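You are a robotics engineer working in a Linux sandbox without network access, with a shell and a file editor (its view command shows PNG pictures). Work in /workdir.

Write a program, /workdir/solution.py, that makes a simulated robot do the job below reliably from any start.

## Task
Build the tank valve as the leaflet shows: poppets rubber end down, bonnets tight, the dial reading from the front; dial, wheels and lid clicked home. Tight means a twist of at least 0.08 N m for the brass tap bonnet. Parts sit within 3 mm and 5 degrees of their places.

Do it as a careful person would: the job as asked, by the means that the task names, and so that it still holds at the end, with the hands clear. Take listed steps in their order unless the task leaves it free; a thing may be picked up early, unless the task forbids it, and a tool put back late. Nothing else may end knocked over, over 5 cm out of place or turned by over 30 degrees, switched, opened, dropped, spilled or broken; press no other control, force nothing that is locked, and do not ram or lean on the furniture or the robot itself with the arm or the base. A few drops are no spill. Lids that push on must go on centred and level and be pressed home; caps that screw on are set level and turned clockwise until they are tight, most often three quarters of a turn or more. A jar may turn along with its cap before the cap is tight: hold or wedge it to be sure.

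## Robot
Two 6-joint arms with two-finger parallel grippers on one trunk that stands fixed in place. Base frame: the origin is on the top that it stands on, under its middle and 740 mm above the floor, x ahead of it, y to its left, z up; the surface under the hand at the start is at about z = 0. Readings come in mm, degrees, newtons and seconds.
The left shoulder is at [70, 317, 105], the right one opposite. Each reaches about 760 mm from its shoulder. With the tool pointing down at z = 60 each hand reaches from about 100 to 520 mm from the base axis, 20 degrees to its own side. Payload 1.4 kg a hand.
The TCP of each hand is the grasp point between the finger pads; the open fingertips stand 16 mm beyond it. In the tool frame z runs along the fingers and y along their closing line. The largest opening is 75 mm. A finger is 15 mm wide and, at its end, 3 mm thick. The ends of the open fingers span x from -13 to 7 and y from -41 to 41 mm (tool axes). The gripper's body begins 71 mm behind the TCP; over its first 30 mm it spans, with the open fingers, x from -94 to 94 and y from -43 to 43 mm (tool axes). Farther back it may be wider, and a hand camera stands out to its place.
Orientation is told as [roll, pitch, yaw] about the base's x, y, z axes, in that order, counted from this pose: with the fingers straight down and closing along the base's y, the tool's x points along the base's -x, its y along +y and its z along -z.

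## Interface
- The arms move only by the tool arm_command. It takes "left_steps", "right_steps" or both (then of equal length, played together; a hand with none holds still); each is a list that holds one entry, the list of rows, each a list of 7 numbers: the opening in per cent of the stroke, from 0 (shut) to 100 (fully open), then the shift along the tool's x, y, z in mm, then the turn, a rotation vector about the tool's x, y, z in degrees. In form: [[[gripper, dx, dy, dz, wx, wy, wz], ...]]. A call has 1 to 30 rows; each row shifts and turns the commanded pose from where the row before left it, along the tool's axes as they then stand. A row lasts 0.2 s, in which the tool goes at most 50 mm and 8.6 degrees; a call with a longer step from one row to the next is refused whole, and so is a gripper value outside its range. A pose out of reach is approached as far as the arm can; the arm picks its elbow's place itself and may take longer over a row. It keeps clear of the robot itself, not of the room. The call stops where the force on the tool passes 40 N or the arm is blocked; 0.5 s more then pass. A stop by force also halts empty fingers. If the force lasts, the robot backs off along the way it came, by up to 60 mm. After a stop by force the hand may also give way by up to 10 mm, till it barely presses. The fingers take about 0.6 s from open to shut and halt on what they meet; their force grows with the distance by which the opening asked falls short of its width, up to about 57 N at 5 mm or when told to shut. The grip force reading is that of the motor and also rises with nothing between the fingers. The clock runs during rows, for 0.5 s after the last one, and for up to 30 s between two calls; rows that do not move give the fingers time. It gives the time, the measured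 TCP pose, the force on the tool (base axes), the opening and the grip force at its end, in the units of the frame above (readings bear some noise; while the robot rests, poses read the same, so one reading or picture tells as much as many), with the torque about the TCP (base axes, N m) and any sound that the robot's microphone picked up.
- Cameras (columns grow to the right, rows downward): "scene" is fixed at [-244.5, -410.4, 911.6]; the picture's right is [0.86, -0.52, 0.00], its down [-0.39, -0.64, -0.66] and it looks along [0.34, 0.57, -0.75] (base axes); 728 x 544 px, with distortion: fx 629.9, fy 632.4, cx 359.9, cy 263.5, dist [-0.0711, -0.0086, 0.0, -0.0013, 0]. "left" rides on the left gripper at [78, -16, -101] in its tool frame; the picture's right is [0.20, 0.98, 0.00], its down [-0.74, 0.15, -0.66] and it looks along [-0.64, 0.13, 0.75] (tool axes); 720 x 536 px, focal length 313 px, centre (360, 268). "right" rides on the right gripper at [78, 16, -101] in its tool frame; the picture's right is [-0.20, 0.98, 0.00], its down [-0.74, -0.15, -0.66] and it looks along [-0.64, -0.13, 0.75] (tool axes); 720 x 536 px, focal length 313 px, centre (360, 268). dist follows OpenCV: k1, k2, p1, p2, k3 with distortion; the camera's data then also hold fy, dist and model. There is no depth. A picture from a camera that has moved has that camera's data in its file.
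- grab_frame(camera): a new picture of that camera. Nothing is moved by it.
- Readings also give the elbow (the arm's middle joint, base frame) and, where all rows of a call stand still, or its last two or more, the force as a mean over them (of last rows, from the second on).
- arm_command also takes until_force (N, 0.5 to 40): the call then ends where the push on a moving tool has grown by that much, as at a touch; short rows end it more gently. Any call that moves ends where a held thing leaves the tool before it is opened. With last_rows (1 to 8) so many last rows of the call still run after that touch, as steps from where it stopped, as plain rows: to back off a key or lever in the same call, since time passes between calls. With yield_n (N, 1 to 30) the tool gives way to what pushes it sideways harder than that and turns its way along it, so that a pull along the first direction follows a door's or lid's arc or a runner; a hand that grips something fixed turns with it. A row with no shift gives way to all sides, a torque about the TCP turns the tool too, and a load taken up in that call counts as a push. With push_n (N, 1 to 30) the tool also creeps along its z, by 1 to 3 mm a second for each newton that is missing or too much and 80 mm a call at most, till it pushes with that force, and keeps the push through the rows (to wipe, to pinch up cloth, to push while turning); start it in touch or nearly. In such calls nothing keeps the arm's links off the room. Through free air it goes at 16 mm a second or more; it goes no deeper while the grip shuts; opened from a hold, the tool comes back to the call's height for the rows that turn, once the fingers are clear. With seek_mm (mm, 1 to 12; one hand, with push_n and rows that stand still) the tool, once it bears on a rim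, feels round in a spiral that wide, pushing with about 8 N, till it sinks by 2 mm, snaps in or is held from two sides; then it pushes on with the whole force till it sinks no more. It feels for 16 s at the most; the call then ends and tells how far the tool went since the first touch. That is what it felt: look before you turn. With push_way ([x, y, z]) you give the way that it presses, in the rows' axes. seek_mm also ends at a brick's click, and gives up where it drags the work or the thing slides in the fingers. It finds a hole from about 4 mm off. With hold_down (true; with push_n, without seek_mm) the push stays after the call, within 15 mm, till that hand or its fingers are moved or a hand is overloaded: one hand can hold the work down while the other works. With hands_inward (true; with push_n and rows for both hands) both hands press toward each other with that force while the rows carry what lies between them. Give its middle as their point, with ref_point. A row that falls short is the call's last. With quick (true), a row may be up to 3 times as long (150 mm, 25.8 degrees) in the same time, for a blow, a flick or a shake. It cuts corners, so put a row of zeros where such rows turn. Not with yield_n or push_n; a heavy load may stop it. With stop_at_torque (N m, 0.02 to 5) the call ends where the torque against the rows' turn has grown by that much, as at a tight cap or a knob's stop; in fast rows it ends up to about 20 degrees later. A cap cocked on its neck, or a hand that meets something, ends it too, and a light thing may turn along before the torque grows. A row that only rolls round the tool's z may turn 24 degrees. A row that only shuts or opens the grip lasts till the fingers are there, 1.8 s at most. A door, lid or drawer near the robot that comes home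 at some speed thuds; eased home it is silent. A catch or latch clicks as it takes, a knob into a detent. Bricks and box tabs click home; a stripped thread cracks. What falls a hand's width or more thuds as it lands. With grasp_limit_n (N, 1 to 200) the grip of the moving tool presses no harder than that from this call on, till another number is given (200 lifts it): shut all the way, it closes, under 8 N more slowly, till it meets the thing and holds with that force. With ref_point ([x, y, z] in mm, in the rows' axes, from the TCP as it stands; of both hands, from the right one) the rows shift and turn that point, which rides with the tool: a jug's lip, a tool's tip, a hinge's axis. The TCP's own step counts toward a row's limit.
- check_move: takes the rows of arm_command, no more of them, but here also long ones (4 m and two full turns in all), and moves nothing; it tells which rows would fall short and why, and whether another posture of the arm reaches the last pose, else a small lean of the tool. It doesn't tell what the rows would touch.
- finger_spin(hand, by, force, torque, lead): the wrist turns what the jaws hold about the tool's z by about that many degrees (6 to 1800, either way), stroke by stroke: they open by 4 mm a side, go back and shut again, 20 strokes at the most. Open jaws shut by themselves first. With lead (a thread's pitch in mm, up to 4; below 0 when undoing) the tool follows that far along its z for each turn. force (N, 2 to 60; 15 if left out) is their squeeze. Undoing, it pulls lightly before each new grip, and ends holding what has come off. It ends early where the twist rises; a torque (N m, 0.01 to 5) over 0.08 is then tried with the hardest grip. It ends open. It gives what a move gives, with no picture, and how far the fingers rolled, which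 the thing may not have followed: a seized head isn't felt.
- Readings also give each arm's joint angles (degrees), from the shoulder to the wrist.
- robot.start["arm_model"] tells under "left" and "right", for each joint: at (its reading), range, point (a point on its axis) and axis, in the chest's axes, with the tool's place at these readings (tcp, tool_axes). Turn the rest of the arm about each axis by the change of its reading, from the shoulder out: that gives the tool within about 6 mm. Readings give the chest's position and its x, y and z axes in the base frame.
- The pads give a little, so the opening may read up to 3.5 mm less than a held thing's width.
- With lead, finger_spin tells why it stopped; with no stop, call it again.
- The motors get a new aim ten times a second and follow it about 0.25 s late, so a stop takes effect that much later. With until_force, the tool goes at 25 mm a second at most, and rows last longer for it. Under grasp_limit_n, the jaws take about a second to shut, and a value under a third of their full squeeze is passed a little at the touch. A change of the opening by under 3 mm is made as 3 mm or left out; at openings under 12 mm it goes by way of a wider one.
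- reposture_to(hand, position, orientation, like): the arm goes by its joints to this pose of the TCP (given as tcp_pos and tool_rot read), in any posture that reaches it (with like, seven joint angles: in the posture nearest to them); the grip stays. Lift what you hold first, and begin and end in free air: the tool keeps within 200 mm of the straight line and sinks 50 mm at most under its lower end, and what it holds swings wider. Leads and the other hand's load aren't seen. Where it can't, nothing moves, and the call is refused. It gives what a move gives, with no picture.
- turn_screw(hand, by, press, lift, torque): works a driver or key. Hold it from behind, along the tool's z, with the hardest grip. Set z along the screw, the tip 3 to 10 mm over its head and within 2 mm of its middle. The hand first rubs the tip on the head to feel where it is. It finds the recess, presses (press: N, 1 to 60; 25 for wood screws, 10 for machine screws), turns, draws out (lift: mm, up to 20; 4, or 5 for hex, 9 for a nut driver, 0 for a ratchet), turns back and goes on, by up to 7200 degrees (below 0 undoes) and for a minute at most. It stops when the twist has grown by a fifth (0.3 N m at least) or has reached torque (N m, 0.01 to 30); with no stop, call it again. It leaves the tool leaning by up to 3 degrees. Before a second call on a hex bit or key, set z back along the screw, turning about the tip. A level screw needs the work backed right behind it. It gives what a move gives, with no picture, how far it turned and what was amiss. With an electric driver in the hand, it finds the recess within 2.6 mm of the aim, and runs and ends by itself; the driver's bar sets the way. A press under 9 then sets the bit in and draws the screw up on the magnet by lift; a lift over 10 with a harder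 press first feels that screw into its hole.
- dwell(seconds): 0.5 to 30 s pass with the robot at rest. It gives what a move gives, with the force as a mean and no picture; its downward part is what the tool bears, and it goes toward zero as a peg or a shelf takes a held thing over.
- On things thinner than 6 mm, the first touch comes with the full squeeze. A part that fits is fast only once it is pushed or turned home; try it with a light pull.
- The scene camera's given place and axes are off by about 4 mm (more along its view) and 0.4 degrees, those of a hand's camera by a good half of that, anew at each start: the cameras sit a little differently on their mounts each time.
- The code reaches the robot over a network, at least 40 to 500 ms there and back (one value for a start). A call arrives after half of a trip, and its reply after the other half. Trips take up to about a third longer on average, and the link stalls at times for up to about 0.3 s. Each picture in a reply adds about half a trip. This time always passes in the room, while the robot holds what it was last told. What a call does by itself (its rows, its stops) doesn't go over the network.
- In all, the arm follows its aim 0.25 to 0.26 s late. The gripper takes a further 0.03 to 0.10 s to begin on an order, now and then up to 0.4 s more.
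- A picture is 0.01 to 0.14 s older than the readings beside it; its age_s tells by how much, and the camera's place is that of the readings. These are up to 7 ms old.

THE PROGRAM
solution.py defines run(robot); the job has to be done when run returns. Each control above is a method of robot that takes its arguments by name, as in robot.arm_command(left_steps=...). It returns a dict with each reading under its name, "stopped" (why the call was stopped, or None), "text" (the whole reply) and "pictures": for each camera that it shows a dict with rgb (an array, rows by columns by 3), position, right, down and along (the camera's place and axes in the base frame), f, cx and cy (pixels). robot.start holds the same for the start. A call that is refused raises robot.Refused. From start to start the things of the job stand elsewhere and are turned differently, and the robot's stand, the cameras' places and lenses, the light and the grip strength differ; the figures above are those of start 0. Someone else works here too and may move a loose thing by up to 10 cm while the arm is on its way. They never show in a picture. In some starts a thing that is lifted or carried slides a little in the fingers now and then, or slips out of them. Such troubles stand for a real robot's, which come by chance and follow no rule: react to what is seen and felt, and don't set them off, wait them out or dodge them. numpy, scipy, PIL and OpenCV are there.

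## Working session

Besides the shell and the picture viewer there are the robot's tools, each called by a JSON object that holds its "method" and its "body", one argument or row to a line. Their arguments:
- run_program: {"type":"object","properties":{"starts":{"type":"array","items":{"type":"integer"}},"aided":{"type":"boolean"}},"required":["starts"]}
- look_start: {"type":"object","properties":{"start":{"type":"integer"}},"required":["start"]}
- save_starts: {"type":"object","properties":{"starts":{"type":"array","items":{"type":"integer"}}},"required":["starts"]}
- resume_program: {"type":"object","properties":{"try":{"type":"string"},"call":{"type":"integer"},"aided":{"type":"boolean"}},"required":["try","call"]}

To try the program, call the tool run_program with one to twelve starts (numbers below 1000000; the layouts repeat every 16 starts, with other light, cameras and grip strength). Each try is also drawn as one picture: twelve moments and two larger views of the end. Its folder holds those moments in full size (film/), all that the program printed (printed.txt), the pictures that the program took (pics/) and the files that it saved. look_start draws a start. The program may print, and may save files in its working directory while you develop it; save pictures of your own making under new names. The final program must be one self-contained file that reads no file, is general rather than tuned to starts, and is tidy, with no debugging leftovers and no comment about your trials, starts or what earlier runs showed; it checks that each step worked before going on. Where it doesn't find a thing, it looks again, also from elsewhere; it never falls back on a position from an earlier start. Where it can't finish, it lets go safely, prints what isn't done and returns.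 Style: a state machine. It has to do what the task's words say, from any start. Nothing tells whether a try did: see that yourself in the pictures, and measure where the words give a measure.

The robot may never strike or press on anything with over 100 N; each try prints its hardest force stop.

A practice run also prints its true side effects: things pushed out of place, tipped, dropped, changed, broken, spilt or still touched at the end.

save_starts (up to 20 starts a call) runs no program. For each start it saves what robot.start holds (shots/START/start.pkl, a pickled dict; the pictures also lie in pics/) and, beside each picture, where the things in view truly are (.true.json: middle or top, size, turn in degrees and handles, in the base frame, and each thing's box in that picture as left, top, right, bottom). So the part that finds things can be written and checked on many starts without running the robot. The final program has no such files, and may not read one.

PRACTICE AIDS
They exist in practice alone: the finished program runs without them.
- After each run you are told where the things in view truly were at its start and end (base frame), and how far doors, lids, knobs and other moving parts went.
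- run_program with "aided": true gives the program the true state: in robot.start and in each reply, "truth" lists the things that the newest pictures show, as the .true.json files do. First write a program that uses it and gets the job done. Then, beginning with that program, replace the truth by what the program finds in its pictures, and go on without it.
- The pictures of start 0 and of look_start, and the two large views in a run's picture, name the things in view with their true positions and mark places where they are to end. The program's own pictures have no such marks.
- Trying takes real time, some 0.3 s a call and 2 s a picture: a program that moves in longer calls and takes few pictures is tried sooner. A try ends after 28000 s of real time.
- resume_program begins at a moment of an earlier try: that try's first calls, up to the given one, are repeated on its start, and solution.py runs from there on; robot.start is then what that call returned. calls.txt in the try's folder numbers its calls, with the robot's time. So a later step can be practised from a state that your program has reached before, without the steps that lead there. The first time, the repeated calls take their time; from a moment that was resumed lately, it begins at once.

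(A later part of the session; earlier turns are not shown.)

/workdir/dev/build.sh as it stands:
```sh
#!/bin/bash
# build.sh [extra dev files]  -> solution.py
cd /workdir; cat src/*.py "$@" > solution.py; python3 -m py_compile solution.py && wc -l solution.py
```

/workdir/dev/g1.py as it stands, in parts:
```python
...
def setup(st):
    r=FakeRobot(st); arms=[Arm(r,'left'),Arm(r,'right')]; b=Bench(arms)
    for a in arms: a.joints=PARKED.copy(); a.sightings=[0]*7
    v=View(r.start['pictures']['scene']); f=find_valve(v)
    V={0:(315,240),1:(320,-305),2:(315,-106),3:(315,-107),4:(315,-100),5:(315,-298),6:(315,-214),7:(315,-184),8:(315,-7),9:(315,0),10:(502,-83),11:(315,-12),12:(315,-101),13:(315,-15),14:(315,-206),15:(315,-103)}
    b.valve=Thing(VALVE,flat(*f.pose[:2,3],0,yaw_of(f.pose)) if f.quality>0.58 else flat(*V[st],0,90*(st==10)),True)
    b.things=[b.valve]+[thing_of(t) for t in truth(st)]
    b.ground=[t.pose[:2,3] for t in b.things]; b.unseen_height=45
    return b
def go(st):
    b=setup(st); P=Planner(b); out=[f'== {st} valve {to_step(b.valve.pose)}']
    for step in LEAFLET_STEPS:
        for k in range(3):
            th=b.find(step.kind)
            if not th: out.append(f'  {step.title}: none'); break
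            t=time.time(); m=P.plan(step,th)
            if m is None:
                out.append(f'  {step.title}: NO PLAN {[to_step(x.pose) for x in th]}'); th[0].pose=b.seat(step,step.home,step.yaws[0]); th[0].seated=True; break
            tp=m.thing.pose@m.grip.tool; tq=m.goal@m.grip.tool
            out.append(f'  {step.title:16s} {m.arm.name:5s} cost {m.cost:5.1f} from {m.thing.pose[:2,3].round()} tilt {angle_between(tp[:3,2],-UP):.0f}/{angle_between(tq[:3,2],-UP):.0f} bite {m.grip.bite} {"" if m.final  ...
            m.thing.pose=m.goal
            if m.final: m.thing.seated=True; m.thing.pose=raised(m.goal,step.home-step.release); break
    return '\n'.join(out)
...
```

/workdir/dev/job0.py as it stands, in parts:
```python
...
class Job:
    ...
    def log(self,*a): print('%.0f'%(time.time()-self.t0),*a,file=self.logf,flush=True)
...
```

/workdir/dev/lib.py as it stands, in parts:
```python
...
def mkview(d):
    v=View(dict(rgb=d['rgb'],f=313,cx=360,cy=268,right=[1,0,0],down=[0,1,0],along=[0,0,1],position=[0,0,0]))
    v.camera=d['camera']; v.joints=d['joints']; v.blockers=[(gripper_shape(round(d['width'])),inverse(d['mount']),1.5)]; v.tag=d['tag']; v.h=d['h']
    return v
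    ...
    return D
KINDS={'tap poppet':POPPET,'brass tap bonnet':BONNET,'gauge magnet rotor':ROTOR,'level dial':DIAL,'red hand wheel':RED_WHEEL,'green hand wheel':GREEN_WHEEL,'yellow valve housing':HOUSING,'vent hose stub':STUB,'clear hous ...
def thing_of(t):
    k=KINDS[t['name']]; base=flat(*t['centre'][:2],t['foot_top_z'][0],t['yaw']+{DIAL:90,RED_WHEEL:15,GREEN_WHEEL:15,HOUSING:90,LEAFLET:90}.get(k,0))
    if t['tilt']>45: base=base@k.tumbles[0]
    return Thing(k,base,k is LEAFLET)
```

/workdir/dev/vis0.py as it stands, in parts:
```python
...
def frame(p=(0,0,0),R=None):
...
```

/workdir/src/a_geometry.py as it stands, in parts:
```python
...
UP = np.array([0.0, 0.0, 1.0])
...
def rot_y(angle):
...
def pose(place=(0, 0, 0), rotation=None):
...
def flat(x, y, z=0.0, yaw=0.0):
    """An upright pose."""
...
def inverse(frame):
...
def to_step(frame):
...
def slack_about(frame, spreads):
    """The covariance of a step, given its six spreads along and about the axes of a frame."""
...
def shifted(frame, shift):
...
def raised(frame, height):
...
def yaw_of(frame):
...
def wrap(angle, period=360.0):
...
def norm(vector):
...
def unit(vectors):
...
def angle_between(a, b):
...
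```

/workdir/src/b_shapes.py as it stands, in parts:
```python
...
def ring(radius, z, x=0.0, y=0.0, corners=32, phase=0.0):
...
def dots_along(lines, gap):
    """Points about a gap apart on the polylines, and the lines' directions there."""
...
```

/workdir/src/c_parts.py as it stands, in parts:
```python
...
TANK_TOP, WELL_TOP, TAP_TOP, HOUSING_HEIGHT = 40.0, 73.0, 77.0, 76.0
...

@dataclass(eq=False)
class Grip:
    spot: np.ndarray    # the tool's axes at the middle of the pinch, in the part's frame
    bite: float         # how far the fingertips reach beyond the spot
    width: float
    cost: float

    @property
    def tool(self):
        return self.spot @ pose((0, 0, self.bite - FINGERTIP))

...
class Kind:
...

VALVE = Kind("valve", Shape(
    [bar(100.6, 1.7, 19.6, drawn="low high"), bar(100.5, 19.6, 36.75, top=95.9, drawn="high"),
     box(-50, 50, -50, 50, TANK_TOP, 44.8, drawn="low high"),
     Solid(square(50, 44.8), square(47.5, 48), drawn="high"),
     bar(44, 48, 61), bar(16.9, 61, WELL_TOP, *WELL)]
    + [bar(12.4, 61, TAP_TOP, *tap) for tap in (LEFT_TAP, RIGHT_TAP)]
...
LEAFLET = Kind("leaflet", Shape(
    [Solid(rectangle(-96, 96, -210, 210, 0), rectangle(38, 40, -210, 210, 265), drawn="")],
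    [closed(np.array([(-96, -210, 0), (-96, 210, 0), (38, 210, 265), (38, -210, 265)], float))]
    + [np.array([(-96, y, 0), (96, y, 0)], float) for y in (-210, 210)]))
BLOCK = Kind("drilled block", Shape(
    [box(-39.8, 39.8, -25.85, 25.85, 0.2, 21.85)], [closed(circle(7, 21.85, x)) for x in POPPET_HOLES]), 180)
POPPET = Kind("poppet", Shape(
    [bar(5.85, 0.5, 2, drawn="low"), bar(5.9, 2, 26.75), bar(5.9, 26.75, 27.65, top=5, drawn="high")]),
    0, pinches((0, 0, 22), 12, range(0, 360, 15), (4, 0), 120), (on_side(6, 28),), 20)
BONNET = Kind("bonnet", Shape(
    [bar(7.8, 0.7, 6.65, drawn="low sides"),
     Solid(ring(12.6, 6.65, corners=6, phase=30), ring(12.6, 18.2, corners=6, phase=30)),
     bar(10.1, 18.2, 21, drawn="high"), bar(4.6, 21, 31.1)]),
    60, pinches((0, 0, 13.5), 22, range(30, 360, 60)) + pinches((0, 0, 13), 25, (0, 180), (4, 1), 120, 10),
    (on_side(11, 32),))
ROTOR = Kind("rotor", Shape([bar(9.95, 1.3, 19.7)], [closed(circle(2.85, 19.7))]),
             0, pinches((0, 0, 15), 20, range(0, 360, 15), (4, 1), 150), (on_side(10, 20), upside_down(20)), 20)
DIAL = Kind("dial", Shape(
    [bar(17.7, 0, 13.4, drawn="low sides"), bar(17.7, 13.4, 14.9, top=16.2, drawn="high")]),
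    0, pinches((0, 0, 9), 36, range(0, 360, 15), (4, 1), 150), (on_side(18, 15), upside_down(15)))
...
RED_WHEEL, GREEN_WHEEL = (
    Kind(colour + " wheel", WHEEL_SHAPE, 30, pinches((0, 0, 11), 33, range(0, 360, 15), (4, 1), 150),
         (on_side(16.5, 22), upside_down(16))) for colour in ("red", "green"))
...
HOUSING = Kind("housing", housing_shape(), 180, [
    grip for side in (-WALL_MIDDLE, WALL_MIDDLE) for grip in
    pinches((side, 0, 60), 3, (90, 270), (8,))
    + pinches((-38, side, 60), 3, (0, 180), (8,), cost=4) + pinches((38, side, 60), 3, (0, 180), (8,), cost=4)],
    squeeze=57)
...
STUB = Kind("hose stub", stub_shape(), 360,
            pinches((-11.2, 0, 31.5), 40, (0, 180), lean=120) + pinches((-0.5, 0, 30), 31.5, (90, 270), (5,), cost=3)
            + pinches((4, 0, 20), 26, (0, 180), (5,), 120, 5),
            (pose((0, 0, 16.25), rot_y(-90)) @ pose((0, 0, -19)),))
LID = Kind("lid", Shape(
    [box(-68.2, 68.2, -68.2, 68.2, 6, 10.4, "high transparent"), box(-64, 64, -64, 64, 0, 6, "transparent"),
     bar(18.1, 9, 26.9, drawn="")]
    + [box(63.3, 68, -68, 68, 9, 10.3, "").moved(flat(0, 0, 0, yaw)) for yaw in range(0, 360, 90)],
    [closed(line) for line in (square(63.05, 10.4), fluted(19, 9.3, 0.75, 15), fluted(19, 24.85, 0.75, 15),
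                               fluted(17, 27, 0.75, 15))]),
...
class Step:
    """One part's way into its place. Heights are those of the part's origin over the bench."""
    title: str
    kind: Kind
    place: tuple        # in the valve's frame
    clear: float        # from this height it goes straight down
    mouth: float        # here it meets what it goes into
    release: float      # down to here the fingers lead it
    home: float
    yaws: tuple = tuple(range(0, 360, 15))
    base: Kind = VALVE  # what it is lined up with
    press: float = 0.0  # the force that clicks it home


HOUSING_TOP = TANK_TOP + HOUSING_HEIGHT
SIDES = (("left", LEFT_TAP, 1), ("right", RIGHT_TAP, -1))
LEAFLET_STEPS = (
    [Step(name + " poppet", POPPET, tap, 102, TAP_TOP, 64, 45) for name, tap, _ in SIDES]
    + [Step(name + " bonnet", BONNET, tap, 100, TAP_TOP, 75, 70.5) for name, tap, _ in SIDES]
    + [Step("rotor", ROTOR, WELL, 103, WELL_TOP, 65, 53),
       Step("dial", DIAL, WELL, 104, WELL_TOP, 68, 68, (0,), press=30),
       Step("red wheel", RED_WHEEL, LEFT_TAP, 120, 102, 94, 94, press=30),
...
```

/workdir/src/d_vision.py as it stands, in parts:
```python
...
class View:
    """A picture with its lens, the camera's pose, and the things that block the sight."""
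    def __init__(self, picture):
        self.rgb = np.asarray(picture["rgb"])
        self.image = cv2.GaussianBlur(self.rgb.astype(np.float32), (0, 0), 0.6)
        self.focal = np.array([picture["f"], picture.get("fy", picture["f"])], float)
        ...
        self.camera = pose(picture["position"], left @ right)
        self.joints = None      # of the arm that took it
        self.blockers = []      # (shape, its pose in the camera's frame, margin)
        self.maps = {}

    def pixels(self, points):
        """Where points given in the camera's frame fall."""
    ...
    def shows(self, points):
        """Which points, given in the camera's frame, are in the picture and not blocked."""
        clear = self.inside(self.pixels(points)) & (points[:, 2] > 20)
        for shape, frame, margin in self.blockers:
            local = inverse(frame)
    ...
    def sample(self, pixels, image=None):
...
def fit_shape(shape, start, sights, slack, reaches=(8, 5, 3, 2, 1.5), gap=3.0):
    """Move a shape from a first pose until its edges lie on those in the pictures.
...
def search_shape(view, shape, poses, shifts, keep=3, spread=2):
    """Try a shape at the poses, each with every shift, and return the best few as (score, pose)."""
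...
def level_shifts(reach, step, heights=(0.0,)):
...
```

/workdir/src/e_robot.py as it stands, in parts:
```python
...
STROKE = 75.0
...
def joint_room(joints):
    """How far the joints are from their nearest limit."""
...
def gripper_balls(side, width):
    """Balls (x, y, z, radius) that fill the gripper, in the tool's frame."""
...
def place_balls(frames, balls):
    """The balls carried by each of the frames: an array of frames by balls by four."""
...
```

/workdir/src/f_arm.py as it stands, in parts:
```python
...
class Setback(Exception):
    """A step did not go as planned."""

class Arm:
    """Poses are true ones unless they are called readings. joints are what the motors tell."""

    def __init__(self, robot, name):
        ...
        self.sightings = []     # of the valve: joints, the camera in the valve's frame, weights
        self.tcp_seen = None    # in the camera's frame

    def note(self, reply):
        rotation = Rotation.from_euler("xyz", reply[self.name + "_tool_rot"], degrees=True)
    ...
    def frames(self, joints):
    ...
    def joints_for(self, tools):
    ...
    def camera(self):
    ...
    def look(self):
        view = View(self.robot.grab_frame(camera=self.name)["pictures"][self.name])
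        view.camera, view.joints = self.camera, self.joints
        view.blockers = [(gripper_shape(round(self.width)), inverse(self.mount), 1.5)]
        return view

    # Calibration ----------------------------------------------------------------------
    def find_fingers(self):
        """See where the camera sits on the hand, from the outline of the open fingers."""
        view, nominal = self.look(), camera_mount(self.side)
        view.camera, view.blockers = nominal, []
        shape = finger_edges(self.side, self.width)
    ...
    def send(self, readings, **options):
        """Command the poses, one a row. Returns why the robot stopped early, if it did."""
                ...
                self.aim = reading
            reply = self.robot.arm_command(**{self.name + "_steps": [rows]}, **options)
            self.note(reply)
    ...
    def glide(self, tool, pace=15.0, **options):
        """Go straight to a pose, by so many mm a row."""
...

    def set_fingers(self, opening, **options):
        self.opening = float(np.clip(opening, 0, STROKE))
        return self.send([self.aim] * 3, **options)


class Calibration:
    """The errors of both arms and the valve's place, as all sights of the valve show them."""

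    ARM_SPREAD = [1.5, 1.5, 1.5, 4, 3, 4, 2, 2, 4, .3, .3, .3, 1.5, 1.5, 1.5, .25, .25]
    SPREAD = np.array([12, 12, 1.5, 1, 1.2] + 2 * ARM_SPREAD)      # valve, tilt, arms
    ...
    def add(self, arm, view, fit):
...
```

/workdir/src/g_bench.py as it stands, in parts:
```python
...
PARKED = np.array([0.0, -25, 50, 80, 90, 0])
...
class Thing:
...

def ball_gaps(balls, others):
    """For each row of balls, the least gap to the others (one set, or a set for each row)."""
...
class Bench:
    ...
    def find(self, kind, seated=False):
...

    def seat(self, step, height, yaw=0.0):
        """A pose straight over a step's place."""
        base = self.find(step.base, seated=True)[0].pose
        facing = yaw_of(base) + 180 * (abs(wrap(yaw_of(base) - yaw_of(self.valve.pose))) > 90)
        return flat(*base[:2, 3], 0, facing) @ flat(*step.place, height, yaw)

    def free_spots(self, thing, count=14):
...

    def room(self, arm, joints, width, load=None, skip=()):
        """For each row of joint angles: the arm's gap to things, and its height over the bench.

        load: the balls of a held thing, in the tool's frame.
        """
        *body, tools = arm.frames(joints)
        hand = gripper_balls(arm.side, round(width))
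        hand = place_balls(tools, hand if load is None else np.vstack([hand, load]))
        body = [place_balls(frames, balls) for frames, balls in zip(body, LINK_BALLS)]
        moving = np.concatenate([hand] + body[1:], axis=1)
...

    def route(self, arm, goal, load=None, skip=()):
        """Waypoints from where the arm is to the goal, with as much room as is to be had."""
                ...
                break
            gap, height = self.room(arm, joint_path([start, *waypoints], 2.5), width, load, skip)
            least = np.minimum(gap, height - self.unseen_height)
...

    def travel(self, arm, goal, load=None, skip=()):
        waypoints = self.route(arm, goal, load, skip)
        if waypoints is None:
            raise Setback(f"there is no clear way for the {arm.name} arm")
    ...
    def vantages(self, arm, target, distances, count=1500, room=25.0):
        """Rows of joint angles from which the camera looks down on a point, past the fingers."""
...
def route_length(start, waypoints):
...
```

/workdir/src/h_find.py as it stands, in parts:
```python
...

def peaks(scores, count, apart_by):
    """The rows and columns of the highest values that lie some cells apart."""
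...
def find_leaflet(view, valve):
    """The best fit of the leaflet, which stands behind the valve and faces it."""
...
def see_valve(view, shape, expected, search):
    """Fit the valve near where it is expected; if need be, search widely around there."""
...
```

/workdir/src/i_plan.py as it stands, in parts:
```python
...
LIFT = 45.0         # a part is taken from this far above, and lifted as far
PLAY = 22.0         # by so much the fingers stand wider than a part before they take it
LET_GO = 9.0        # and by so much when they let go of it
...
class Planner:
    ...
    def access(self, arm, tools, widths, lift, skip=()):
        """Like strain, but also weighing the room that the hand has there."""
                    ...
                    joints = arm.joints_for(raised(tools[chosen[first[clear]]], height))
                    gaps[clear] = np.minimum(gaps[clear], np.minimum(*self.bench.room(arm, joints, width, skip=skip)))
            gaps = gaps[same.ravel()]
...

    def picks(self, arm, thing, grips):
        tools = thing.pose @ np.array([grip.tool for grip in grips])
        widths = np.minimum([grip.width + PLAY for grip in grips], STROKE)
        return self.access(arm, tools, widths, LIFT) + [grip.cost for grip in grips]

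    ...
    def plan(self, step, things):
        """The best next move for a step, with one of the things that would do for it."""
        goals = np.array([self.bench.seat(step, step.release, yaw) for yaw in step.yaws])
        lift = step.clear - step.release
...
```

```bash
cd /workdir && python3 - <<'EOF'
s=open('src/d_vision.py').read()
s=s.replace('''        self.blockers = []      # (shape, its pose in the camera's frame, margin)
''','''        self.hand = []          # what blocks the sight: (shape, pose in the camera's frame, margin)
        self.screens = []       # the same for things on the bench
''')
s=s.replace("in self.blockers:","in self.hand + self.screens:")
open('src/d_vision.py','w').write(s)
s=open('src/f_arm.py').read()
s=s.replace("view.blockers = [(gripper","view.hand = [(gripper").replace("view.camera, view.blockers = nominal, []","view.camera, view.hand = nominal, []")
s=s.replace('''        self.tcp_seen = None    # in the camera's frame
''','''        self.tcp_seen = None    # in the camera's frame
        self.load = None
''')
s=s.replace('''        view.camera, view.joints = self.camera, self.joints
''','''        view.camera, view.joints = self.camera, self.joints
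        if self.load:
            self.load.thing.pose = self.tool @ self.load.pose
''')
s=s.replace('''class Arm:
''','''@dataclass
class Load:
    thing: Thing
    grip: Grip
    pose: np.ndarray    # in the tool's frame
    width: float        # what the opening read when it was taken


class Arm:
''',1)
open('src/f_arm.py','w').write(s)
s=open('src/g_bench.py').read()
th=s[s.index('@dataclass(eq=False)\nclass Thing'):s.index('def ball_gaps')]
s=s.replace(th,'')
s=s.replace('''    def room(self, arm, joints, width, load=None, skip=()):
        """For each row of joint angles: the arm's gap to things, and its height over the bench.

        load: the balls of a held thing, in the tool's frame.
        """
        *body, tools = arm.frames(joints)
        hand = gripper_balls(arm.side, round(width))
        hand = place_balls(tools, hand if load is None else np.vstack([hand, load]))
''','''    def room(self, arm, joints, width, skip=(), load=None):
        """For each row of joint angles: the arm's gap to things, and its height over the bench."""
        *body, tools = arm.frames(joints)
        hand = gripper_balls(arm.side, round(width))
        if load:
            shape, skip = load.thing.kind.shape, [load.thing]
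            dots, _ = dots_along(shape.lines, shape.radius / 3)
            hand = np.vstack([hand, np.c_[carry(load.pose, dots), np.full(len(dots), 2.0)]])
        hand = place_balls(tools, hand)
''')
s=s.replace("def route(self, arm, goal, load=None, skip=()):","def route(self, arm, goal):")
s=s.replace("2.5), width, load, skip)","2.5), width, load=arm.load)")
s=s.replace('''    def travel(self, arm, goal, load=None, skip=()):
        waypoints = self.route(arm, goal, load, skip)
''','''    def travel(self, arm, goal):
        if np.abs(arm.joints - goal).max() < 1:
            return
        waypoints = self.route(arm, goal) if joint_room(goal) > 0 else None
''')
s=s.replace('''    def seat(self, step, height, yaw=0.0):
        """A pose straight over a step's place."""
        base = self.find(step.base, seated=True)[0].pose
        facing = yaw_of(base) + 180 * (abs(wrap(yaw_of(base) - yaw_of(self.valve.pose))) > 90)
        return flat(*base[:2, 3], 0, facing) @ flat(*step.place, height, yaw)
''','''    def base(self, step):
        return self.find(step.base, seated=True)[0]
''')
open('src/g_bench.py','w').write(s)
s=open('src/c_parts.py').read()
s=s.replace('VALVE = Kind(',th+'VALVE = Kind(',1)
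s=s.replace('''    press: float = 0.0  # the force that clicks it home
''','''    press: float = 0.0  # the force that clicks it home

    def seat(self, base, height, yaw=0.0):
        """A pose straight over the place, given the pose of the base."""
        return base @ flat(*self.place, height - TANK_TOP * (self.base is HOUSING), yaw)
''')
open('src/c_parts.py','w').write(s)
s=open('src/i_plan.py').read()
s=s.replace("self.bench.seat(step, step.release, yaw)","step.seat(self.bench.base(step).pose, step.release, yaw)")
s=s.replace("self.bench.room(arm, joints, width, skip=skip)","self.bench.room(arm, joints, width, skip)")
open('src/i_plan.py','w').write(s)
s=open('dev/lib.py').read()
s=s.replace("v.blockers=","v.hand=")
open('dev/lib.py','w').write(s)
s=open('dev/g1.py').read()
s=s.replace("b.seat(step,step.home,step.yaws[0])","step.seat(b.base(step).pose,step.home,step.yaws[0])")
s=s.replace("m.thing.pose=raised(m.goal,step.home-step.release)","m.thing.pose=step.seat(b.base(step).pose,step.home,step.yaws[0])")
open('dev/g1.py','w').write(s)
EOF
cat >> src/h_find.py <<'EOF'
def read_dial(view, seen):
    """The dial's pose with its x toward the top of its scale, and how well the scale matched."""
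    angles = np.arange(-180, 180, 2.0)
    points = carry(inverse(view.camera) @ seen, ring(11.5, 14.9, corners=len(angles), phase=-180))
    shown = view.shows(points)
    if shown.mean() < 0.6:
        return seen, 0.0
    colours = view.sample(view.pixels(points)[:, None])[:, 0]
    tint = np.log(colours[:, 0] + 10) - np.log(colours[:, 1] + 10)
    turns = np.arange(-180, 180, 0.5)
    at = wrap(angles[shown] - turns[:, None])
    scales = np.interp(at, (-92, -86, 51, 57, 86, 92), (0, -0.6, -0.6, 1, 1, 0))
    matches = unit(scales - scales.mean(axis=1, keepdims=True)) @ unit(tint[shown] - tint[shown].mean())
    if matches.max() < 0.8:
        return seen, 0.0
    return seen @ flat(0, 0, 0, turns[matches.argmax()]), float(matches.max())


def at_rest(kind, seen):
    """The pose nearest to a seen one in which a thing stands or lies level."""
    rest = max((np.eye(4), *kind.tumbles), key=lambda rest: rest[2, :3] @ seen[2, :3])
    level = flat(0, 0, 0, yaw_of(seen @ inverse(rest))) @ rest
    shift = carry(seen, kind.shape.middle) - carry(level, kind.shape.middle)
    return shifted(level, shift * (1, 1, abs(shift[2]) > 5))


class Eyes:
    """Fits things to pictures, minding what else is known to stand in the way."""

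    def __init__(self, bench):
        self.bench = bench

    def screen(self, view, thing):
        eye, to_camera = view.camera[:3, 3], inverse(view.camera)
        cone = lambda each: math.degrees(math.asin(min(1, (each.kind.shape.radius + 10) / norm(each.middle - eye))))
        view.screens = [(other.kind.shape, to_camera @ other.pose, 0.8) for other in self.bench.things
                        if other is not thing
                        and angle_between(other.middle - eye, thing.middle - eye) < cone(other) + cone(thing)]

    def fit(self, thing, views, start, slack, reaches=(5, 3, 2, 1.5)):
        for view in views:
            self.screen(view, thing)
        fit = fit_shape(thing.kind.shape, start, [(view, view.camera) for view in views], slack, reaches,
                        gap=2.0 if thing.kind.shape.radius < 40 else 3.0)
        if thing.kind is DIAL:
            fit.pose = read_dial(views[-1], fit.pose)[0]
        return fit

    def fit_resting(self, thing, views, start, leeway=3.0):
        """Fit a thing that rests on something level."""
        middle = inverse(start) @ pose(carry(start, thing.kind.shape.middle))
        spin = 0.1 if thing.kind.period == 0 and abs(start[2, 2]) > 0.7 else 2 * leeway
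        return self.fit(thing, views, start, slack_about(middle, (leeway, leeway, 1.0, 0.4, 0.4, spin)))

    def refind(self, thing, view, reach):
        """Search for a resting thing round where it was last seen."""
        kind, middle = thing.kind, thing.middle
        period = kind.period if abs(thing.pose[2, 2]) > 0.7 else 360
        pixel = norm(middle - view.camera[:3, 3]) / view.focal[0]
        turns = np.arange(-period / 2, period / 2, min(10, 250 / kind.shape.radius)) if period else [0]
        poses = [flat(*middle, yaw) @ pose(-middle) @ thing.pose for yaw in turns]
        self.screen(view, thing)
        found = search_shape(view, kind.shape, poses, level_shifts(reach, 2.5 * pixel))
        fits = [self.fit_resting(thing, [view], start) for start in [thing.pose] + [each for _, each in found]]
        return max(fits, key=lambda fit: fit.quality)

    def check_load(self, arm, view):
        """See how the held thing sits in the fingers."""
        load = arm.load
        thing, tool, spot = load.thing, arm.tool, load.grip.spot
        if arm.width < load.width - max(2.0, 0.2 * load.width):
            raise Setback(f"the {thing.kind.name} has slipped out of the fingers")
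        fit = self.fit(thing, [view], thing.pose, slack_about(spot, (0.5, 0.5, 0.5, 0.5, 1.5, 0.5)))
        if fit.quality < GOOD_FIT or norm(carry(fit.pose, spot[:3, 3]) - carry(thing.pose, spot[:3, 3])) > 1:
            loose = slack_about(spot, (2, 0.7, 4, 1, 8, 1))
            slides = np.array([(x, 0, z) for x in range(-6, 7) for z in range(-4, 12)], float) @ tool[:3, :3].T
            poses = [thing.pose @ spot @ pose(rotation=rot_y(tilt)) @ inverse(spot) for tilt in range(-24, 25, 6)]
            starts = [fit.pose] + [start for _, start in search_shape(view, thing.kind.shape, poses, slides)]
            other = max((self.fit(thing, [view], start, loose) for start in starts), key=lambda each: each.quality)
            fit = other if other.quality > fit.quality + 0.03 else fit
        if fit.quality > POOR_FIT:
            thing.pose, load.pose = fit.pose, inverse(tool) @ fit.pose
        return fit


EOF
sed -i 's/^def peaks(scores/GOOD_FIT, POOR_FIT = 0.6, 0.4\n\n\ndef peaks(scores/' src/h_find.py
cat > src/k_job.py <<'EOF'
# --------------------------------------------------------------------------------------
# The job, as a state machine. Each state is a method that returns the next state.
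# --------------------------------------------------------------------------------------

State = enum.Enum("State", "FIND_VALVE CALIBRATE SURVEY PLAN APPROACH GRASP CARRY SET_DOWN INSERT "
                           "SCREW PRESS CHECK RECOVER FINISH END")


class Job:
    def __init__(self, robot):
        self.robot = robot
        self.arms = [Arm(robot, "left"), Arm(robot, "right")]
        self.bench = Bench(self.arms)
        self.eyes, self.planner = Eyes(self.bench), Planner(self.bench)
        self.steps = list(LEAFLET_STEPS)    # those that are still to be done
        self.move = None
        self.seen = None                    # the pose and view in which the part was last seen

    def run(self):
        state = State.FIND_VALVE
        while state is not State.END:
            try:
                state = getattr(self, state.name.lower())()
            except (Setback, self.robot.Refused) as trouble:
                state = self.setback(trouble)

    def setback(self, trouble):
        print("setback:", trouble)
        return State.END

    def park(self, arm):
        self.bench.travel(arm, PARKED)

    def go(self, arm, tool):
        """Bring a hand to a pose, with the other one out of the way."""
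        for other in self.arms:
            if other is not arm:
                self.park(other)
        self.bench.travel(arm, arm.joints_for(tool)[0])

    # Getting to know the bench --------------------------------------------------------

    def find_valve(self):
        views = [View(self.robot.start["pictures"]["scene"])]
        for arm in self.arms:
            arm.find_fingers()
            self.park(arm)
        views.append(View(self.robot.grab_frame(camera="scene")["pictures"]["scene"]))
        fit = max(map(find_valve, views), key=lambda fit: fit.quality)
        self.bench.valve = Thing(VALVE, flat(*fit.pose[:2, 3], 0, yaw_of(fit.pose)), True)
        fit = max((find_leaflet(view, self.bench.valve.pose) for view in views), key=lambda fit: fit.quality)
        self.bench.things += [self.bench.valve, Thing(LEAFLET, flat(*fit.pose[:2, 3], 0, yaw_of(fit.pose)), True)]
        return State.CALIBRATE

    def calibrate(self):
        valve = self.bench.valve
        self.calibration = calibration = Calibration(self.arms, valve)
        for arm in self.arms:
            tried = []
            while len(arm.sightings) < 7:
                if len(tried) == 12:
                    raise Setback(f"the {arm.name} hand's camera does not see the valve")
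                options = np.zeros((0, 6))
                for distances in ((180, 290), (290, 400), (400, 560)):
                    if len(options) < 25:
                        options = np.vstack([options, self.bench.vantages(
                            arm, carry(valve.pose, (0, 0, 55)), distances, room=45 if len(arm.sightings) < 3 else 20)])
                merit = [min([route_length(option, [old]) for old in tried], default=0)
                         - 0.25 * route_length(arm.joints, [option]) for option in options]
                tried.append(options[np.argmax(merit)])
                self.bench.travel(arm, tried[-1])
                view = arm.look()
                fit = see_valve(view, VALVE.shape, valve.pose, search=True)
                if fit.quality > 0.58:
                    calibration.add(arm, view, fit)
            self.park(arm)
        return State.SURVEY

    # Fetching a part ------------------------------------------------------------------

    def plan(self):
        if not self.steps:
            return State.FINISH
        step = self.steps[0]
        self.move = self.planner.plan(step, self.bench.find(step.kind))
        if self.move is None:
            raise Setback(f"no arm can bring the {step.title} to its place")
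        return State.APPROACH

    def approach(self):
        arm, thing, grip = self.move.arm, self.move.thing, self.move.grip
        arm.opening = min(grip.width + PLAY, STROKE)
        self.go(arm, raised(thing.pose @ grip.tool, LIFT))
        view, expected = arm.look(), thing.pose
        fit = self.eyes.refind(thing, view, 15)
        if fit.quality < POOR_FIT:
            raise Setback(f"the {thing.kind.name} is not where it was")
        thing.pose, self.seen = at_rest(thing.kind, fit.pose), (fit.pose, view)
        change = to_step(inverse(expected) @ thing.pose)
        return State.PLAN if norm(change[:3]) > 8 or norm(change[3:]) > 6 else State.GRASP

    def grasp(self):
        arm, thing, grip = self.move.arm, self.move.thing, self.move.grip
        seen, first = self.seen
        arm.glide(raised(seen @ grip.tool, 25))
        if arm.glide(seen @ grip.tool, 5, until_force=12):
            raise Setback(f"the fingers met something beside the {thing.kind.name}")
        seen = self.eyes.fit_resting(thing, [first, arm.look()], seen).pose
        if norm((seen @ grip.tool - arm.tool)[:3, 3]) > 1:
            arm.glide(seen @ grip.tool, 2)
        held = inverse(arm.tool) @ seen
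        arm.set_fingers(0, grasp_limit_n=thing.kind.squeeze)
        if not grip.width - 4.5 < arm.width < grip.width + 3.5 or arm.width < 0.7:
            raise Setback(f"the fingers did not close on the {thing.kind.name}")
        arm.load = Load(thing, grip, shifted(held, (0, -(held @ grip.spot)[1, 3], 0)), arm.width)
        arm.glide(raised(arm.tool, LIFT), 10)
        self.eyes.check_load(arm, arm.look())
        return State.CARRY

    def carry(self):
        arm, step = self.move.arm, self.steps[0]
        lift = step.clear - step.release if self.move.final else LIFT
        self.go(arm, raised(self.move.goal, lift) @ inverse(arm.load.pose))
        return State.INSERT if self.move.final else State.SET_DOWN

    def let_go(self, arm, lift):
        load, arm.load = arm.load, None
        load.thing.pose = arm.tool @ load.pose
        arm.set_fingers(load.grip.width + LET_GO)
        arm.glide(raised(arm.tool, lift), 8)

    def set_down(self):
        arm, thing = self.move.arm, self.move.thing
        self.eyes.check_load(arm, arm.look())
        tool = self.move.goal @ inverse(arm.load.pose)
        arm.glide(raised(tool, 8), 10)
        arm.glide(raised(tool, -3), 2, until_force=5)
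        self.let_go(arm, LIFT)
        thing.pose = at_rest(thing.kind, thing.pose)
        return State.PLAN

    # Putting it in --------------------------------------------------------------------

    def see_base(self, view):
        base = self.bench.base(self.steps[0])
        return self.eyes.fit(base, [view], base.pose, slack_about(pose((0, 0, 70)), (2, 2, 2, 0.4, 0.4, 0.6)))

    def insert(self):
        arm, thing, step = self.move.arm, self.move.thing, self.steps[0]
        yaw = yaw_of(inverse(self.bench.base(step).pose) @ self.move.goal)
        for height in (step.mouth + 4, step.mouth + 2):
            view = arm.look()
            self.eyes.check_load(arm, view)
            base = self.see_base(view).pose
            tool_at = lambda height: step.seat(base, height, yaw) @ inverse(arm.load.pose)
            level = (inverse(base) @ thing.pose)[2, 3] + TANK_TOP * (step.base is HOUSING)
            arm.glide(tool_at(level), 3)
            arm.glide(tool_at(height), 6, until_force=12)
        depth = lambda: (arm.tool - tool_at(step.mouth))[2, 3]
        stopped = arm.glide(tool_at(step.release - 2 * (step.release == step.home)), 2, until_force=8)
        self.note("depth", depth(), "wanted", step.release - step.mouth)
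        if stopped and depth() > -1.5 and step.kind is not BONNET:
            arm.push(12, seek_mm=4)
            self.note("depth after seek", depth())
            arm.glide(tool_at(step.release), 2, until_force=8)
        if step.press:
            arm.push(step.press)
            self.note("depth after push", depth())
        self.let_go(arm, step.clear - step.release)
        thing.pose, thing.seated = step.seat(self.bench.base(step).pose, step.home, 0 if step.kind is HOUSING else yaw), True
        return State.SCREW if step.kind is BONNET else State.CHECK

    def screw(self):
        arm, thing, step = self.move.arm, self.move.thing, self.steps[0]
        self.check(False)
        grips = [grip for grip in BONNET.grips if grip.spot[2, 2] < -0.999 and grip.width < 23]
        thing.pose = raised(thing.pose, 4)
        options = [(cost, index, arm) for arm in self.arms for index, cost in enumerate(self.planner.picks(arm, thing, grips, 25))]
        cost, index, arm = min(options, key=lambda each: each[0] + 0.02 * abs(each[2].joints_for(thing.pose @ grips[each[1]].tool)[0, 5]))
        self.note("screw", cost, arm.name)
        arm.opening = 34
        tool = thing.pose @ grips[index].tool
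        self.go(arm, raised(tool, 25))
        base = self.see_base(arm.look()).pose
        tool = base @ inverse(self.bench.valve.pose) @ tool
        arm.glide(tool, 5, until_force=12)
        for _ in range(3):
            reply = self.robot.finger_spin(hand=arm.name, by=1000, force=20, torque=0.2, lead=1.5)
            arm.note(reply)
            arm.aim, arm.opening = arm.reading, arm.width
            if "twist" in reply["text"]:
                break
        arm.glide(raised(arm.tool, 25), 8)
        thing.pose = raised(thing.pose, -4)
        self.move.arm = arm
        return State.CHECK

    def check(self, done=True):
        arm, thing, step = self.move.arm, self.move.thing, self.steps[0]
        view = arm.look()
        base = self.see_base(view).pose
        home = base @ inverse(self.bench.base(step).pose) @ thing.pose
        self.eyes.screen(view, thing)
        poses = [home @ flat(0, 0, 0, yaw) for yaw in (np.arange(0, step.kind.period, 6) if 0 < step.kind.period < 90 else [0])]
        starts = [home] + [each for _, each in search_shape(view, step.kind.shape, poses, np.outer(np.arange(-6, 25), UP))]
        fit = max((self.eyes.fit(thing, [view], start, (0.7, 0.7, 3, 2, 2, 4)) for start in starts), key=lambda fit: fit.quality)
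        self.note("check", step.title, fit.quality, to_step(inverse(home) @ fit.pose))
        if step.kind in (BONNET, HOUSING):
            thing.pose = thing.pose @ flat(0, 0, 0, yaw_of(inverse(home) @ fit.pose))
        if done:
            self.steps.pop(0)
        return State.PLAN

    def finish(self):
        for arm in self.arms:
            self.park(arm)
        return State.END


def run(robot):
    Job(robot).run()
EOF
python3 - <<'EOF'
s=open('/workdir/src/f_arm.py').read()
s=s.replace('''    def set_fingers(self, opening, **options):
        self.opening = float(np.clip(opening, 0, STROKE))
        return self.send([self.aim] * 3, **options)
''','''    def set_fingers(self, opening, **options):
        self.opening = float(np.clip(opening, 0, STROKE))
        return self.send([self.aim] * 3, **options)

    def push(self, force, rows=12, **options):
        """Press straight down, then ease off again."""
        way = -self.tool[2, :3]
        self.send([self.aim] * rows, push_n=force, push_way=way.tolist(), **options)
''')
open('/workdir/src/f_arm.py','w').write(s)
s=open('/workdir/src/i_plan.py').read()
s=s.replace("def picks(self, arm, thing, grips):","def picks(self, arm, thing, grips, lift=LIFT):").replace("self.access(arm, tools, widths, LIFT)","self.access(arm, tools, widths, lift)")
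open('/workdir/src/i_plan.py','w').write(s)
EOF
python3 - <<'EOF'
import pickle,numpy as np
L=pickle.load(open('/workdir/runs/009_start8/log.pkl','rb'))
for tag,c,m,r in L[-22:]:
    print(tag,(c-m)[:3,3].round(1),m[2,3].round(1),r['right_contact_force'],r['stopped'])
print(L[-3][3]['text'])
EOF
```

```text
wait [0.7 0.1 0.3] 35.3 [0.2, -0.3, -1.0] None
go [ 0.7  0.7 -0. ] 40.0 [1.1, -0.8, -0.6] None
touch3 [  0.6   1.6 -12.2] 17.2 [-0.2, 0.8, 0.4] stopped in row 12 (right hand): the force on the tool changed by as much as was asked; the commanded pose now lies on the row's line, as far along as the tool got
wait [  0.6   0.6 -11.7] 16.7 [0.2, 0.6, 0.4] None
up [  1.3   0.8 -10.1] 40.1 [0.2, -0.4, 0.0] None
go [ 0.1 -0.1 -0.5] 40.5 [0.6, -0.8, -0.3] None
touch6 [ -0.8   0.4 -12. ] 17.0 [-0.7, 0.4, -0.1] stopped in row 12 (right hand): the force on the tool changed by as much as was asked; the commanded pose now lies on the row's line, as far along as the tool got
wait [ -0.8   0.5 -11.9] 16.9 [-1.9, 0.5, 0.5] None
up [ -0.4  -0.6 -10.7] 40.7 [-0.1, 0.2, -0.7] None
go [ 0.   0.5 -0.6] 40.6 [0.4, 0.6, -0.2] None
touch12 [  0.8   0.4 -11.8] 16.8 [-0.8, 1.1, 0.1] stopped in row 13 (right hand): the force on the tool changed by as much as was asked; the commanded pose now lies on the row's line, as far along as the tool got
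wait [  0.8   0.4 -11.8] 16.8 [-0.1, 0.0, 0.2] None
up [ 0.   1.5 -9.8] 39.8 [0.8, -0.3, -0.4] None
go [ 0.3  0.  -0.6] 40.6 [1.8, -1.2, 0.1] None
go [-0.4  0.  -1.6] 21.6 [-0.8, 0.0, 0.3] None
push5 [ 0.2 -0.6  3.7] 16.3 [0.3, -0.2, 5.4] None
wait [ 0.2 -0.6  3.7] 16.3 [0.6, -0.6, 4.2] None
push15 [ 0.9 -0.3  4.3] 15.7 [2.2, 0.1, 15.5] None
wait [ 0.9 -0.3  4.3] 15.7 [1.4, -0.1, 15.6] None
push28 [ 3.3 -1.6  7.7] 12.3 [3.2, 0.4, 29.1] None
wait [ 3.3 -1.6  7.7] 12.3 [2.4, 0.2, 28.4] None
up [ 0.8  1.2 20. ] 25.0 [0.3, 0.1, 0.1] None
clock: 92.0
left_tcp_pos: [398.1, 298.3, 131.1]
left_tool_rot: [-0.1, -0.1, 0.2]
left_contact_force: [-0.3, 0.2, -0.7]
left_mean force: [-0.01, -0.24, -0.13]
left_wrist_torque: [0.03, -0.02, -0.05]
left_grip_width: 75.0
left_grasp_force: 0.0
left_joint angles: [0.2, 24.9, 0.0, 72.7, 82.3, 89.9, 0.4]
left_elbow: [191.1, 300.0, 345.1]
right_tcp_pos: [296.7, -498.4, 12.3]
right_tool_rot: [-0.2, 0.5, -0.1]
right_contact_force: [3.2, 0.4, 29.1]
right_mean force: [2.14, 1.66, 26.47]
right_wrist_torque: [0.02, 0.08, -0.02]
right_grip_width: 0.0
right_grasp_force: 43.3
right_joint angles: [-35.0, 20.7, 0.0, 106.4, 53.2, 90.5, -34.9]
right_elbow: [152.9, -365.1, 351.8]
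right joints allow a turn about the tool's z of: [160.0, -80.0]
chest position: [-0.0, 0.0, 105.0]
chest axes: [[1.0, 0.0, 0.0003], [0.0, 1.0, -0.0005], [-0.0003, 0.0005, 1.0]]
```

```bash
cd /workdir && python3 - <<'EOF'
s=open('/workdir/src/f_arm.py').read()
a=s.index('    def push(self'); b=s.index('class Calibration')
s=s[:a]+'''    def press(self, force):
        """Press straight down until the force is reached; the robot then eases off by itself."""
        return self.glide(raised(self.tool, -12 - force), 2.5, until_force=force)

    def feel_in(self, force, reach):
        """Feel round for the hole under a held part and push it in, then ease off."""
        self.send([self.aim] * 3, push_n=force, seek_mm=reach, push_way=(-self.tool[2, :3]).tolist())
        if self.force[2] > 4:
            self.glide(raised(self.tool, self.force[2] / 1.5), 2, until_force=self.force[2] / 2)


'''+s[b:]
open('/workdir/src/f_arm.py','w').write(s)
s=open('/workdir/src/k_job.py').read()
s=s.replace("arm.push(12, seek_mm=4)","arm.feel_in(12, 4)").replace("arm.push(step.press)","arm.press(step.press)")
open('/workdir/src/k_job.py','w').write(s)
EOF
cat > dev/trace.py <<'EOF'


# ---- dev only: tracing ----
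import pickle,time,traceback
np.set_printoptions(precision=1, suppress=True, linewidth=250)
LOGF=open('log.txt','w'); T0=time.time(); CALL=[0]; FITS=[]; TRUTH={}; LAST_TRUTH=[]
def log(*a): print('%4.0f c%-3d'%(time.time()-T0,CALL[0]),*a,file=LOGF,flush=True)
KINDS={'tap poppet':POPPET,'brass tap bonnet':BONNET,'gauge magnet rotor':ROTOR,'level dial':DIAL,'red hand wheel':RED_WHEEL,'green hand wheel':GREEN_WHEEL,'yellow valve housing':HOUSING,'vent hose stub':STUB,'clear housing lid':LID,'small drilled block':BLOCK,'tank valve leaflet':LEAFLET}
def thing_of(t):
    k=KINDS[t['name']]; base=flat(*t['centre'][:2],t['foot_top_z'][0],t['yaw']+{DIAL:90,RED_WHEEL:15,GREEN_WHEEL:15,HOUSING:90,LEAFLET:90}.get(k,0))
    if t['tilt']>45: base=base@k.tumbles[0]
    return Thing(k,base,k is LEAFLET)
def take_truth(r):
    if r.get('truth') is not None:
        LAST_TRUTH[:]=r['truth']
        for t in r['truth']:
            same=[k for k in TRUTH if k[0]==t['name']]
            near=[k for k in same if norm(np.array(k[1])-t['centre'])<15]
            if not near and len(same)>=(2 if KINDS.get(t['name']) in(POPPET,BONNET,STUB) else 1): near=[min(same,key=lambda k:norm(np.array(k[1])-t['centre']))]
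            for k in near: del TRUTH[k]
            TRUTH[t['name'],tuple(t['centre'])]=t
def spy(robot):
    take_truth(robot.start)
    for name in ('arm_command','grab_frame','finger_spin','dwell'):
        def wrapped(f=getattr(robot,name),name=name,**kw):
            CALL[0]+=1
            try: r=f(**kw)
            except Exception as e: log('   REFUSED',name,e); raise
            take_truth(r)
            extra=[l for l in r.get('text','').split('\n') if not l.startswith(('left_','right_','clock','chest','left joints','right joints'))]
            if name!='grab_frame':
                h='left' if 'left_steps' in kw or kw.get('hand')=='left' else 'right'
                o={k:v for k,v in kw.items() if 'steps' not in k and k!='push_way'}
                log('     ',name[:3],h[0],len(kw.get(h+'_steps',[[]])[0]),o or '','t%.0f'%r['clock'],'tcp',r[h+'_tcp_pos'],'F',r[h+'_contact_force'],'w',r[h+'_grip_width'],*[e[:330].replace('; the commanded pose now lies on the row\'s line, as far along as the tool got','') for e in extra])
            return r
        setattr(robot,name,wrapped)
def wrap_method(cls,name,after):
    f=getattr(cls,name)
    def g(self,*a,**k):
        r=f(self,*a,**k); after(self,r,*a,**k); return r
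    setattr(cls,name,g)
def _look(self,v): v.call=CALL[0]; v.h=self.name; v.width=self.width; v.mount=self.mount; v.truth=list(LAST_TRUTH)
wrap_method(Arm,'look',_look)
def report(tag,thing,view,fit,start=None):
    c=carry(fit.pose,thing.kind.shape.middle)
    T=[t for t in view.truth if KINDS.get(t['name']) is thing.kind]; t=min(T,key=lambda t:norm(c-t['centre']),default=None)
    log('  ',tag,thing.kind.name,'q%.2f'%fit.quality,fit.points,'at',c,'tilt %.1f yaw %.1f'%(angle_between(fit.pose[:3,2],UP),yaw_of(fit.pose)),*(['TRUE',t['centre'],t['tilt'],t['yaw']] if t else []))
    FITS.append(dict(call=view.call,h=view.h,tag=tag,kind=thing.kind.name,pose=fit.pose,camera=view.camera,q=fit.quality,width=view.width,mount=view.mount,screens=None))
wrap_method(Eyes,'refind',lambda s,r,thing,view,reach: report('refind',thing,view,r))
def _load(s,r,arm,view): report('load',arm.load.thing,view,r); log('      in hand',to_step(arm.load.pose@arm.load.grip.tool),'lag',to_step(inverse(arm.aim)@arm.reading))
wrap_method(Eyes,'check_load',_load)
def _base(s,r,view): b=s.bench.base(s.steps[0]); report('base',b,view,r); log('      base off',to_step(flat(0,0,-75)@inverse(b.pose)@r.pose@flat(0,0,75)))
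wrap_method(Job,'see_base',_base)
def _fr(s,r,thing,views,*a):
    if len(views)>1: report('two',thing,views[-1],r)
wrap_method(Eyes,'fit_resting',_fr)
def _plan(s,m,step,things):
    if m: log('MOVE',step.title,m.arm.name,'cost %.1f'%m.cost,'from',m.thing.middle,'tilt %.0f/%.0f'%tuple(angle_between((p@m.grip.tool)[:3,2],-UP) for p in(m.thing.pose,m.goal)),'w',m.grip.width,'bite',m.grip.bite,'final' if m.final else 'RELAY %s'%m.goal[:3,3])
wrap_method(Planner,'plan',_plan)
Job.note=lambda s,*a: log('  NOTE',*[round(x,2) if isinstance(x,float) else x for x in a])
for _n in State.__members__:
    if hasattr(Job,_n.lower()):
        def _w(self,*a,f=getattr(Job,_n.lower()),n=_n):
            log(n); return f(self,*a)
        setattr(Job,_n.lower(),_w)
def run(robot):
    spy(robot); job=Job(robot)
    try: job.run()
    except Exception: log(traceback.format_exc()); print('CRASH',traceback.format_exc()[-600:])
    finally: pickle.dump(dict(fits=FITS,things=[(t.kind.name,t.pose,t.seated) for t in job.bench.things]),open('fits.pkl','wb'))
EOF
cat > dev/aided.py <<'EOF'


# ---- dev only: aided survey, go on after setbacks ----
def _survey(self):
    b=self.bench
    for t in TRUTH.values():
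        if 'leaf' not in t['name']: b.things.append(thing_of(t))
    b.ground=[t.pose[:2,3] for t in b.things]; b.unseen_height=45
    log('things',[(t.kind.name,t.middle) for t in b.things]); return State.PLAN
Job.survey=_survey
def _setback(self,trouble):
    log('SETBACK',trouble); print('setback',trouble)
    self.n=getattr(self,'n',0)+1
    if self.n>4 or not self.move: return State.END
    arm=self.move.arm
    if arm.load and arm.width>1: return State.END
    arm.load=None
    arm.set_fingers(max(arm.width+10,30)); arm.glide(raised(arm.tool,20))
    th=self.move.thing
    T=[t for t in TRUTH.values() if KINDS[t['name']] is th.kind and t['centre'][2]<45]
    if T: th.pose=thing_of(min(T,key=lambda t:norm(th.middle-t['centre']))).pose
    return State.PLAN
Job.setback=_setback
EOF
dev/build.sh dev/trace.py dev/aided.py
```

```text
1710 solution.py
```

{"method": "run_program", "body": {
  "starts": [9,4],
  "aided": true
}}

```text
start 9: the program ran to its end; ended at 51 s after 20 calls; force stops 0; side effects: none; picture: runs/011_start9/film.png
truly, at the start (base frame, mm): tap poppet middle [371.0, 178.0, 24.0], turned -65.0 degrees; tap poppet middle [171.0, 82.0, 14.0], turned 175.0 degrees; gauge magnet rotor middle [318.0, 450.0, 10.0], turned 118.0 degrees; yellow valve housing middle [259.0, -244.0, 38.0], turned -160.0 degrees; vent hose stub middle [386.0, -262.0, 19.0], turned 85.0 degrees; vent hose stub middle [421.0, -388.0, 19.0], turned 95.0 degrees; brass tap bonnet middle [145.0, 234.0, 16.0], turned -63.0 degrees; red hand wheel middle [137.0, 1.0, 8.0], turned -103.0 degrees; brass tap bonnet middle [236.0, 252.0, 11.0], turned 120.0 degrees; green hand wheel middle [462.0, 39.0, 8.0], turned -87.0 degrees; level dial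 middle [331.0, 318.0, 8.0], turned -119.0 degrees; clear housing lid middle [532.0, 373.0, 14.0], turned 88.0 degrees; small drilled block middle [379.0, 160.0, 11.0], turned -65.0 degrees; tank valve leaflet middle [633.0, -27.0, 133.0], turned -98.0 degrees
truly, at the end (base frame, mm): tap poppet middle [371.0, 178.0, 24.0], turned -65.0 degrees; tap poppet middle [171.0, 82.0, 14.0], turned 175.0 degrees; gauge magnet rotor middle [318.0, 450.0, 10.0], turned 118.0 degrees; yellow valve housing middle [259.0, -244.0, 38.0], turned -160.0 degrees; vent hose stub middle [386.0, -262.0, 19.0], turned 85.0 degrees; vent hose stub middle [421.0, -388.0, 19.0], turned 95.0 degrees; brass tap bonnet middle [145.0, 234.0, 16.0], turned -63.0 degrees; red hand wheel middle [137.0, 1.0, 8.0], turned -103.0 degrees; brass tap bonnet middle [236.0, 252.0, 11.0], turned 120.0 degrees; green hand wheel middle [462.0, 39.0, 8.0], turned -87.0 degrees; level dial middle [331.0, 318.0, 8.0], turned -119.0 degrees; clear housing lid middle [532.0, 373.0, 14.0], turned 88.0 degrees
setback the left arm did not arrive (None)

start 4: the program ran to its end; ended at 176 s after 103 calls; force stops 0; side effects: none; picture: runs/011_start4/film.png
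truly, at the start (base frame, mm): tap poppet middle [352.0, 145.0, 24.0], turned -69.0 degrees; tap poppet middle [366.0, 108.0, 24.0], turned -69.0 degrees; gauge magnet rotor middle [416.0, 47.0, 10.0], turned -100.0 degrees; yellow valve housing middle [429.0, -302.0, 38.0], turned -80.0 degrees; vent hose stub middle [143.0, -159.0, 19.0], turned 24.0 degrees; vent hose stub middle [276.0, -590.0, 19.0], turned 37.0 degrees; brass tap bonnet middle [162.0, 96.0, 16.0], turned -123.0 degrees; red hand wheel middle [219.0, 57.0, 8.0], turned 32.0 degrees; brass tap bonnet middle [311.0, 212.0, 11.0], turned -179.0 degrees; green hand wheel middle [169.0, 227.0, 8.0], turned -150.0 degrees; level dial middle [410.0, 297.0, 8.0], turned -120.0 degrees; clear housing lid middle [593.0, 174.0, 14.0], turned -88.0 degrees; small drilled block middle [359.0, 126.0, 11.0], turned -69.0 degrees; tank valve leaflet middle [667.0, -224.0, 133.0], turned -90.0 degrees
truly, at the end (base frame, mm): tap poppet middle [329.0, -127.0, 76.0], turned 164.0 degrees; gauge magnet rotor middle [416.0, 47.0, 10.0], turned -100.0 degrees; yellow valve housing middle [429.0, -302.0, 38.0], turned -80.0 degrees; vent hose stub middle [143.0, -159.0, 19.0], turned 24.0 degrees; vent hose stub middle [276.0, -590.0, 19.0], turned 37.0 degrees; brass tap bonnet middle [329.0, -73.0, 93.0], turned -30.0 degrees; red hand wheel middle [219.0, 57.0, 8.0], turned 32.0 degrees; brass tap bonnet middle [311.0, 212.0, 11.0], turned -179.0 degrees; green hand wheel middle [169.0, 227.0, 8.0], turned -150.0 degrees; level dial middle [410.0, 297.0, 8.0], turned -120.0 degrees; clear housing lid middle [593.0, 174.0, 14.0], turned -88.0 degrees; small drilled block middle [359.0, 126.0, 11.0], turned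 -69.0 degrees
setback there is no clear way for the left arm
setback no arm can bring the left bonnet to its place
```

```bash
cd /workdir && tail -5 runs/011_start9/log.txt; echo; sed -n '/SURVEY/,$p' runs/011_start4/log.txt | cut -c1-330
```

```text
  22 c14        arm l 19  t38 tcp [274.2, -14.8, 144.3] F [0.6, -1.0, 0.8] w 74.9
  25 c16        arm l 12  t43 tcp [339.2, 35.6, 166.9] F [-2.2, 0.8, -0.4] w 74.9
  26 c18        arm l 7  t46 tcp [287.8, 104.8, 186.8] F [0.5, 0.1, 0.8] w 74.9
  29 c20        arm l 16  t51 tcp [237.6, 301.0, 487.0] F [0.0, 0.1, -1.6] w 74.9
  29 c20  SETBACK the left arm did not arrive (None)
```

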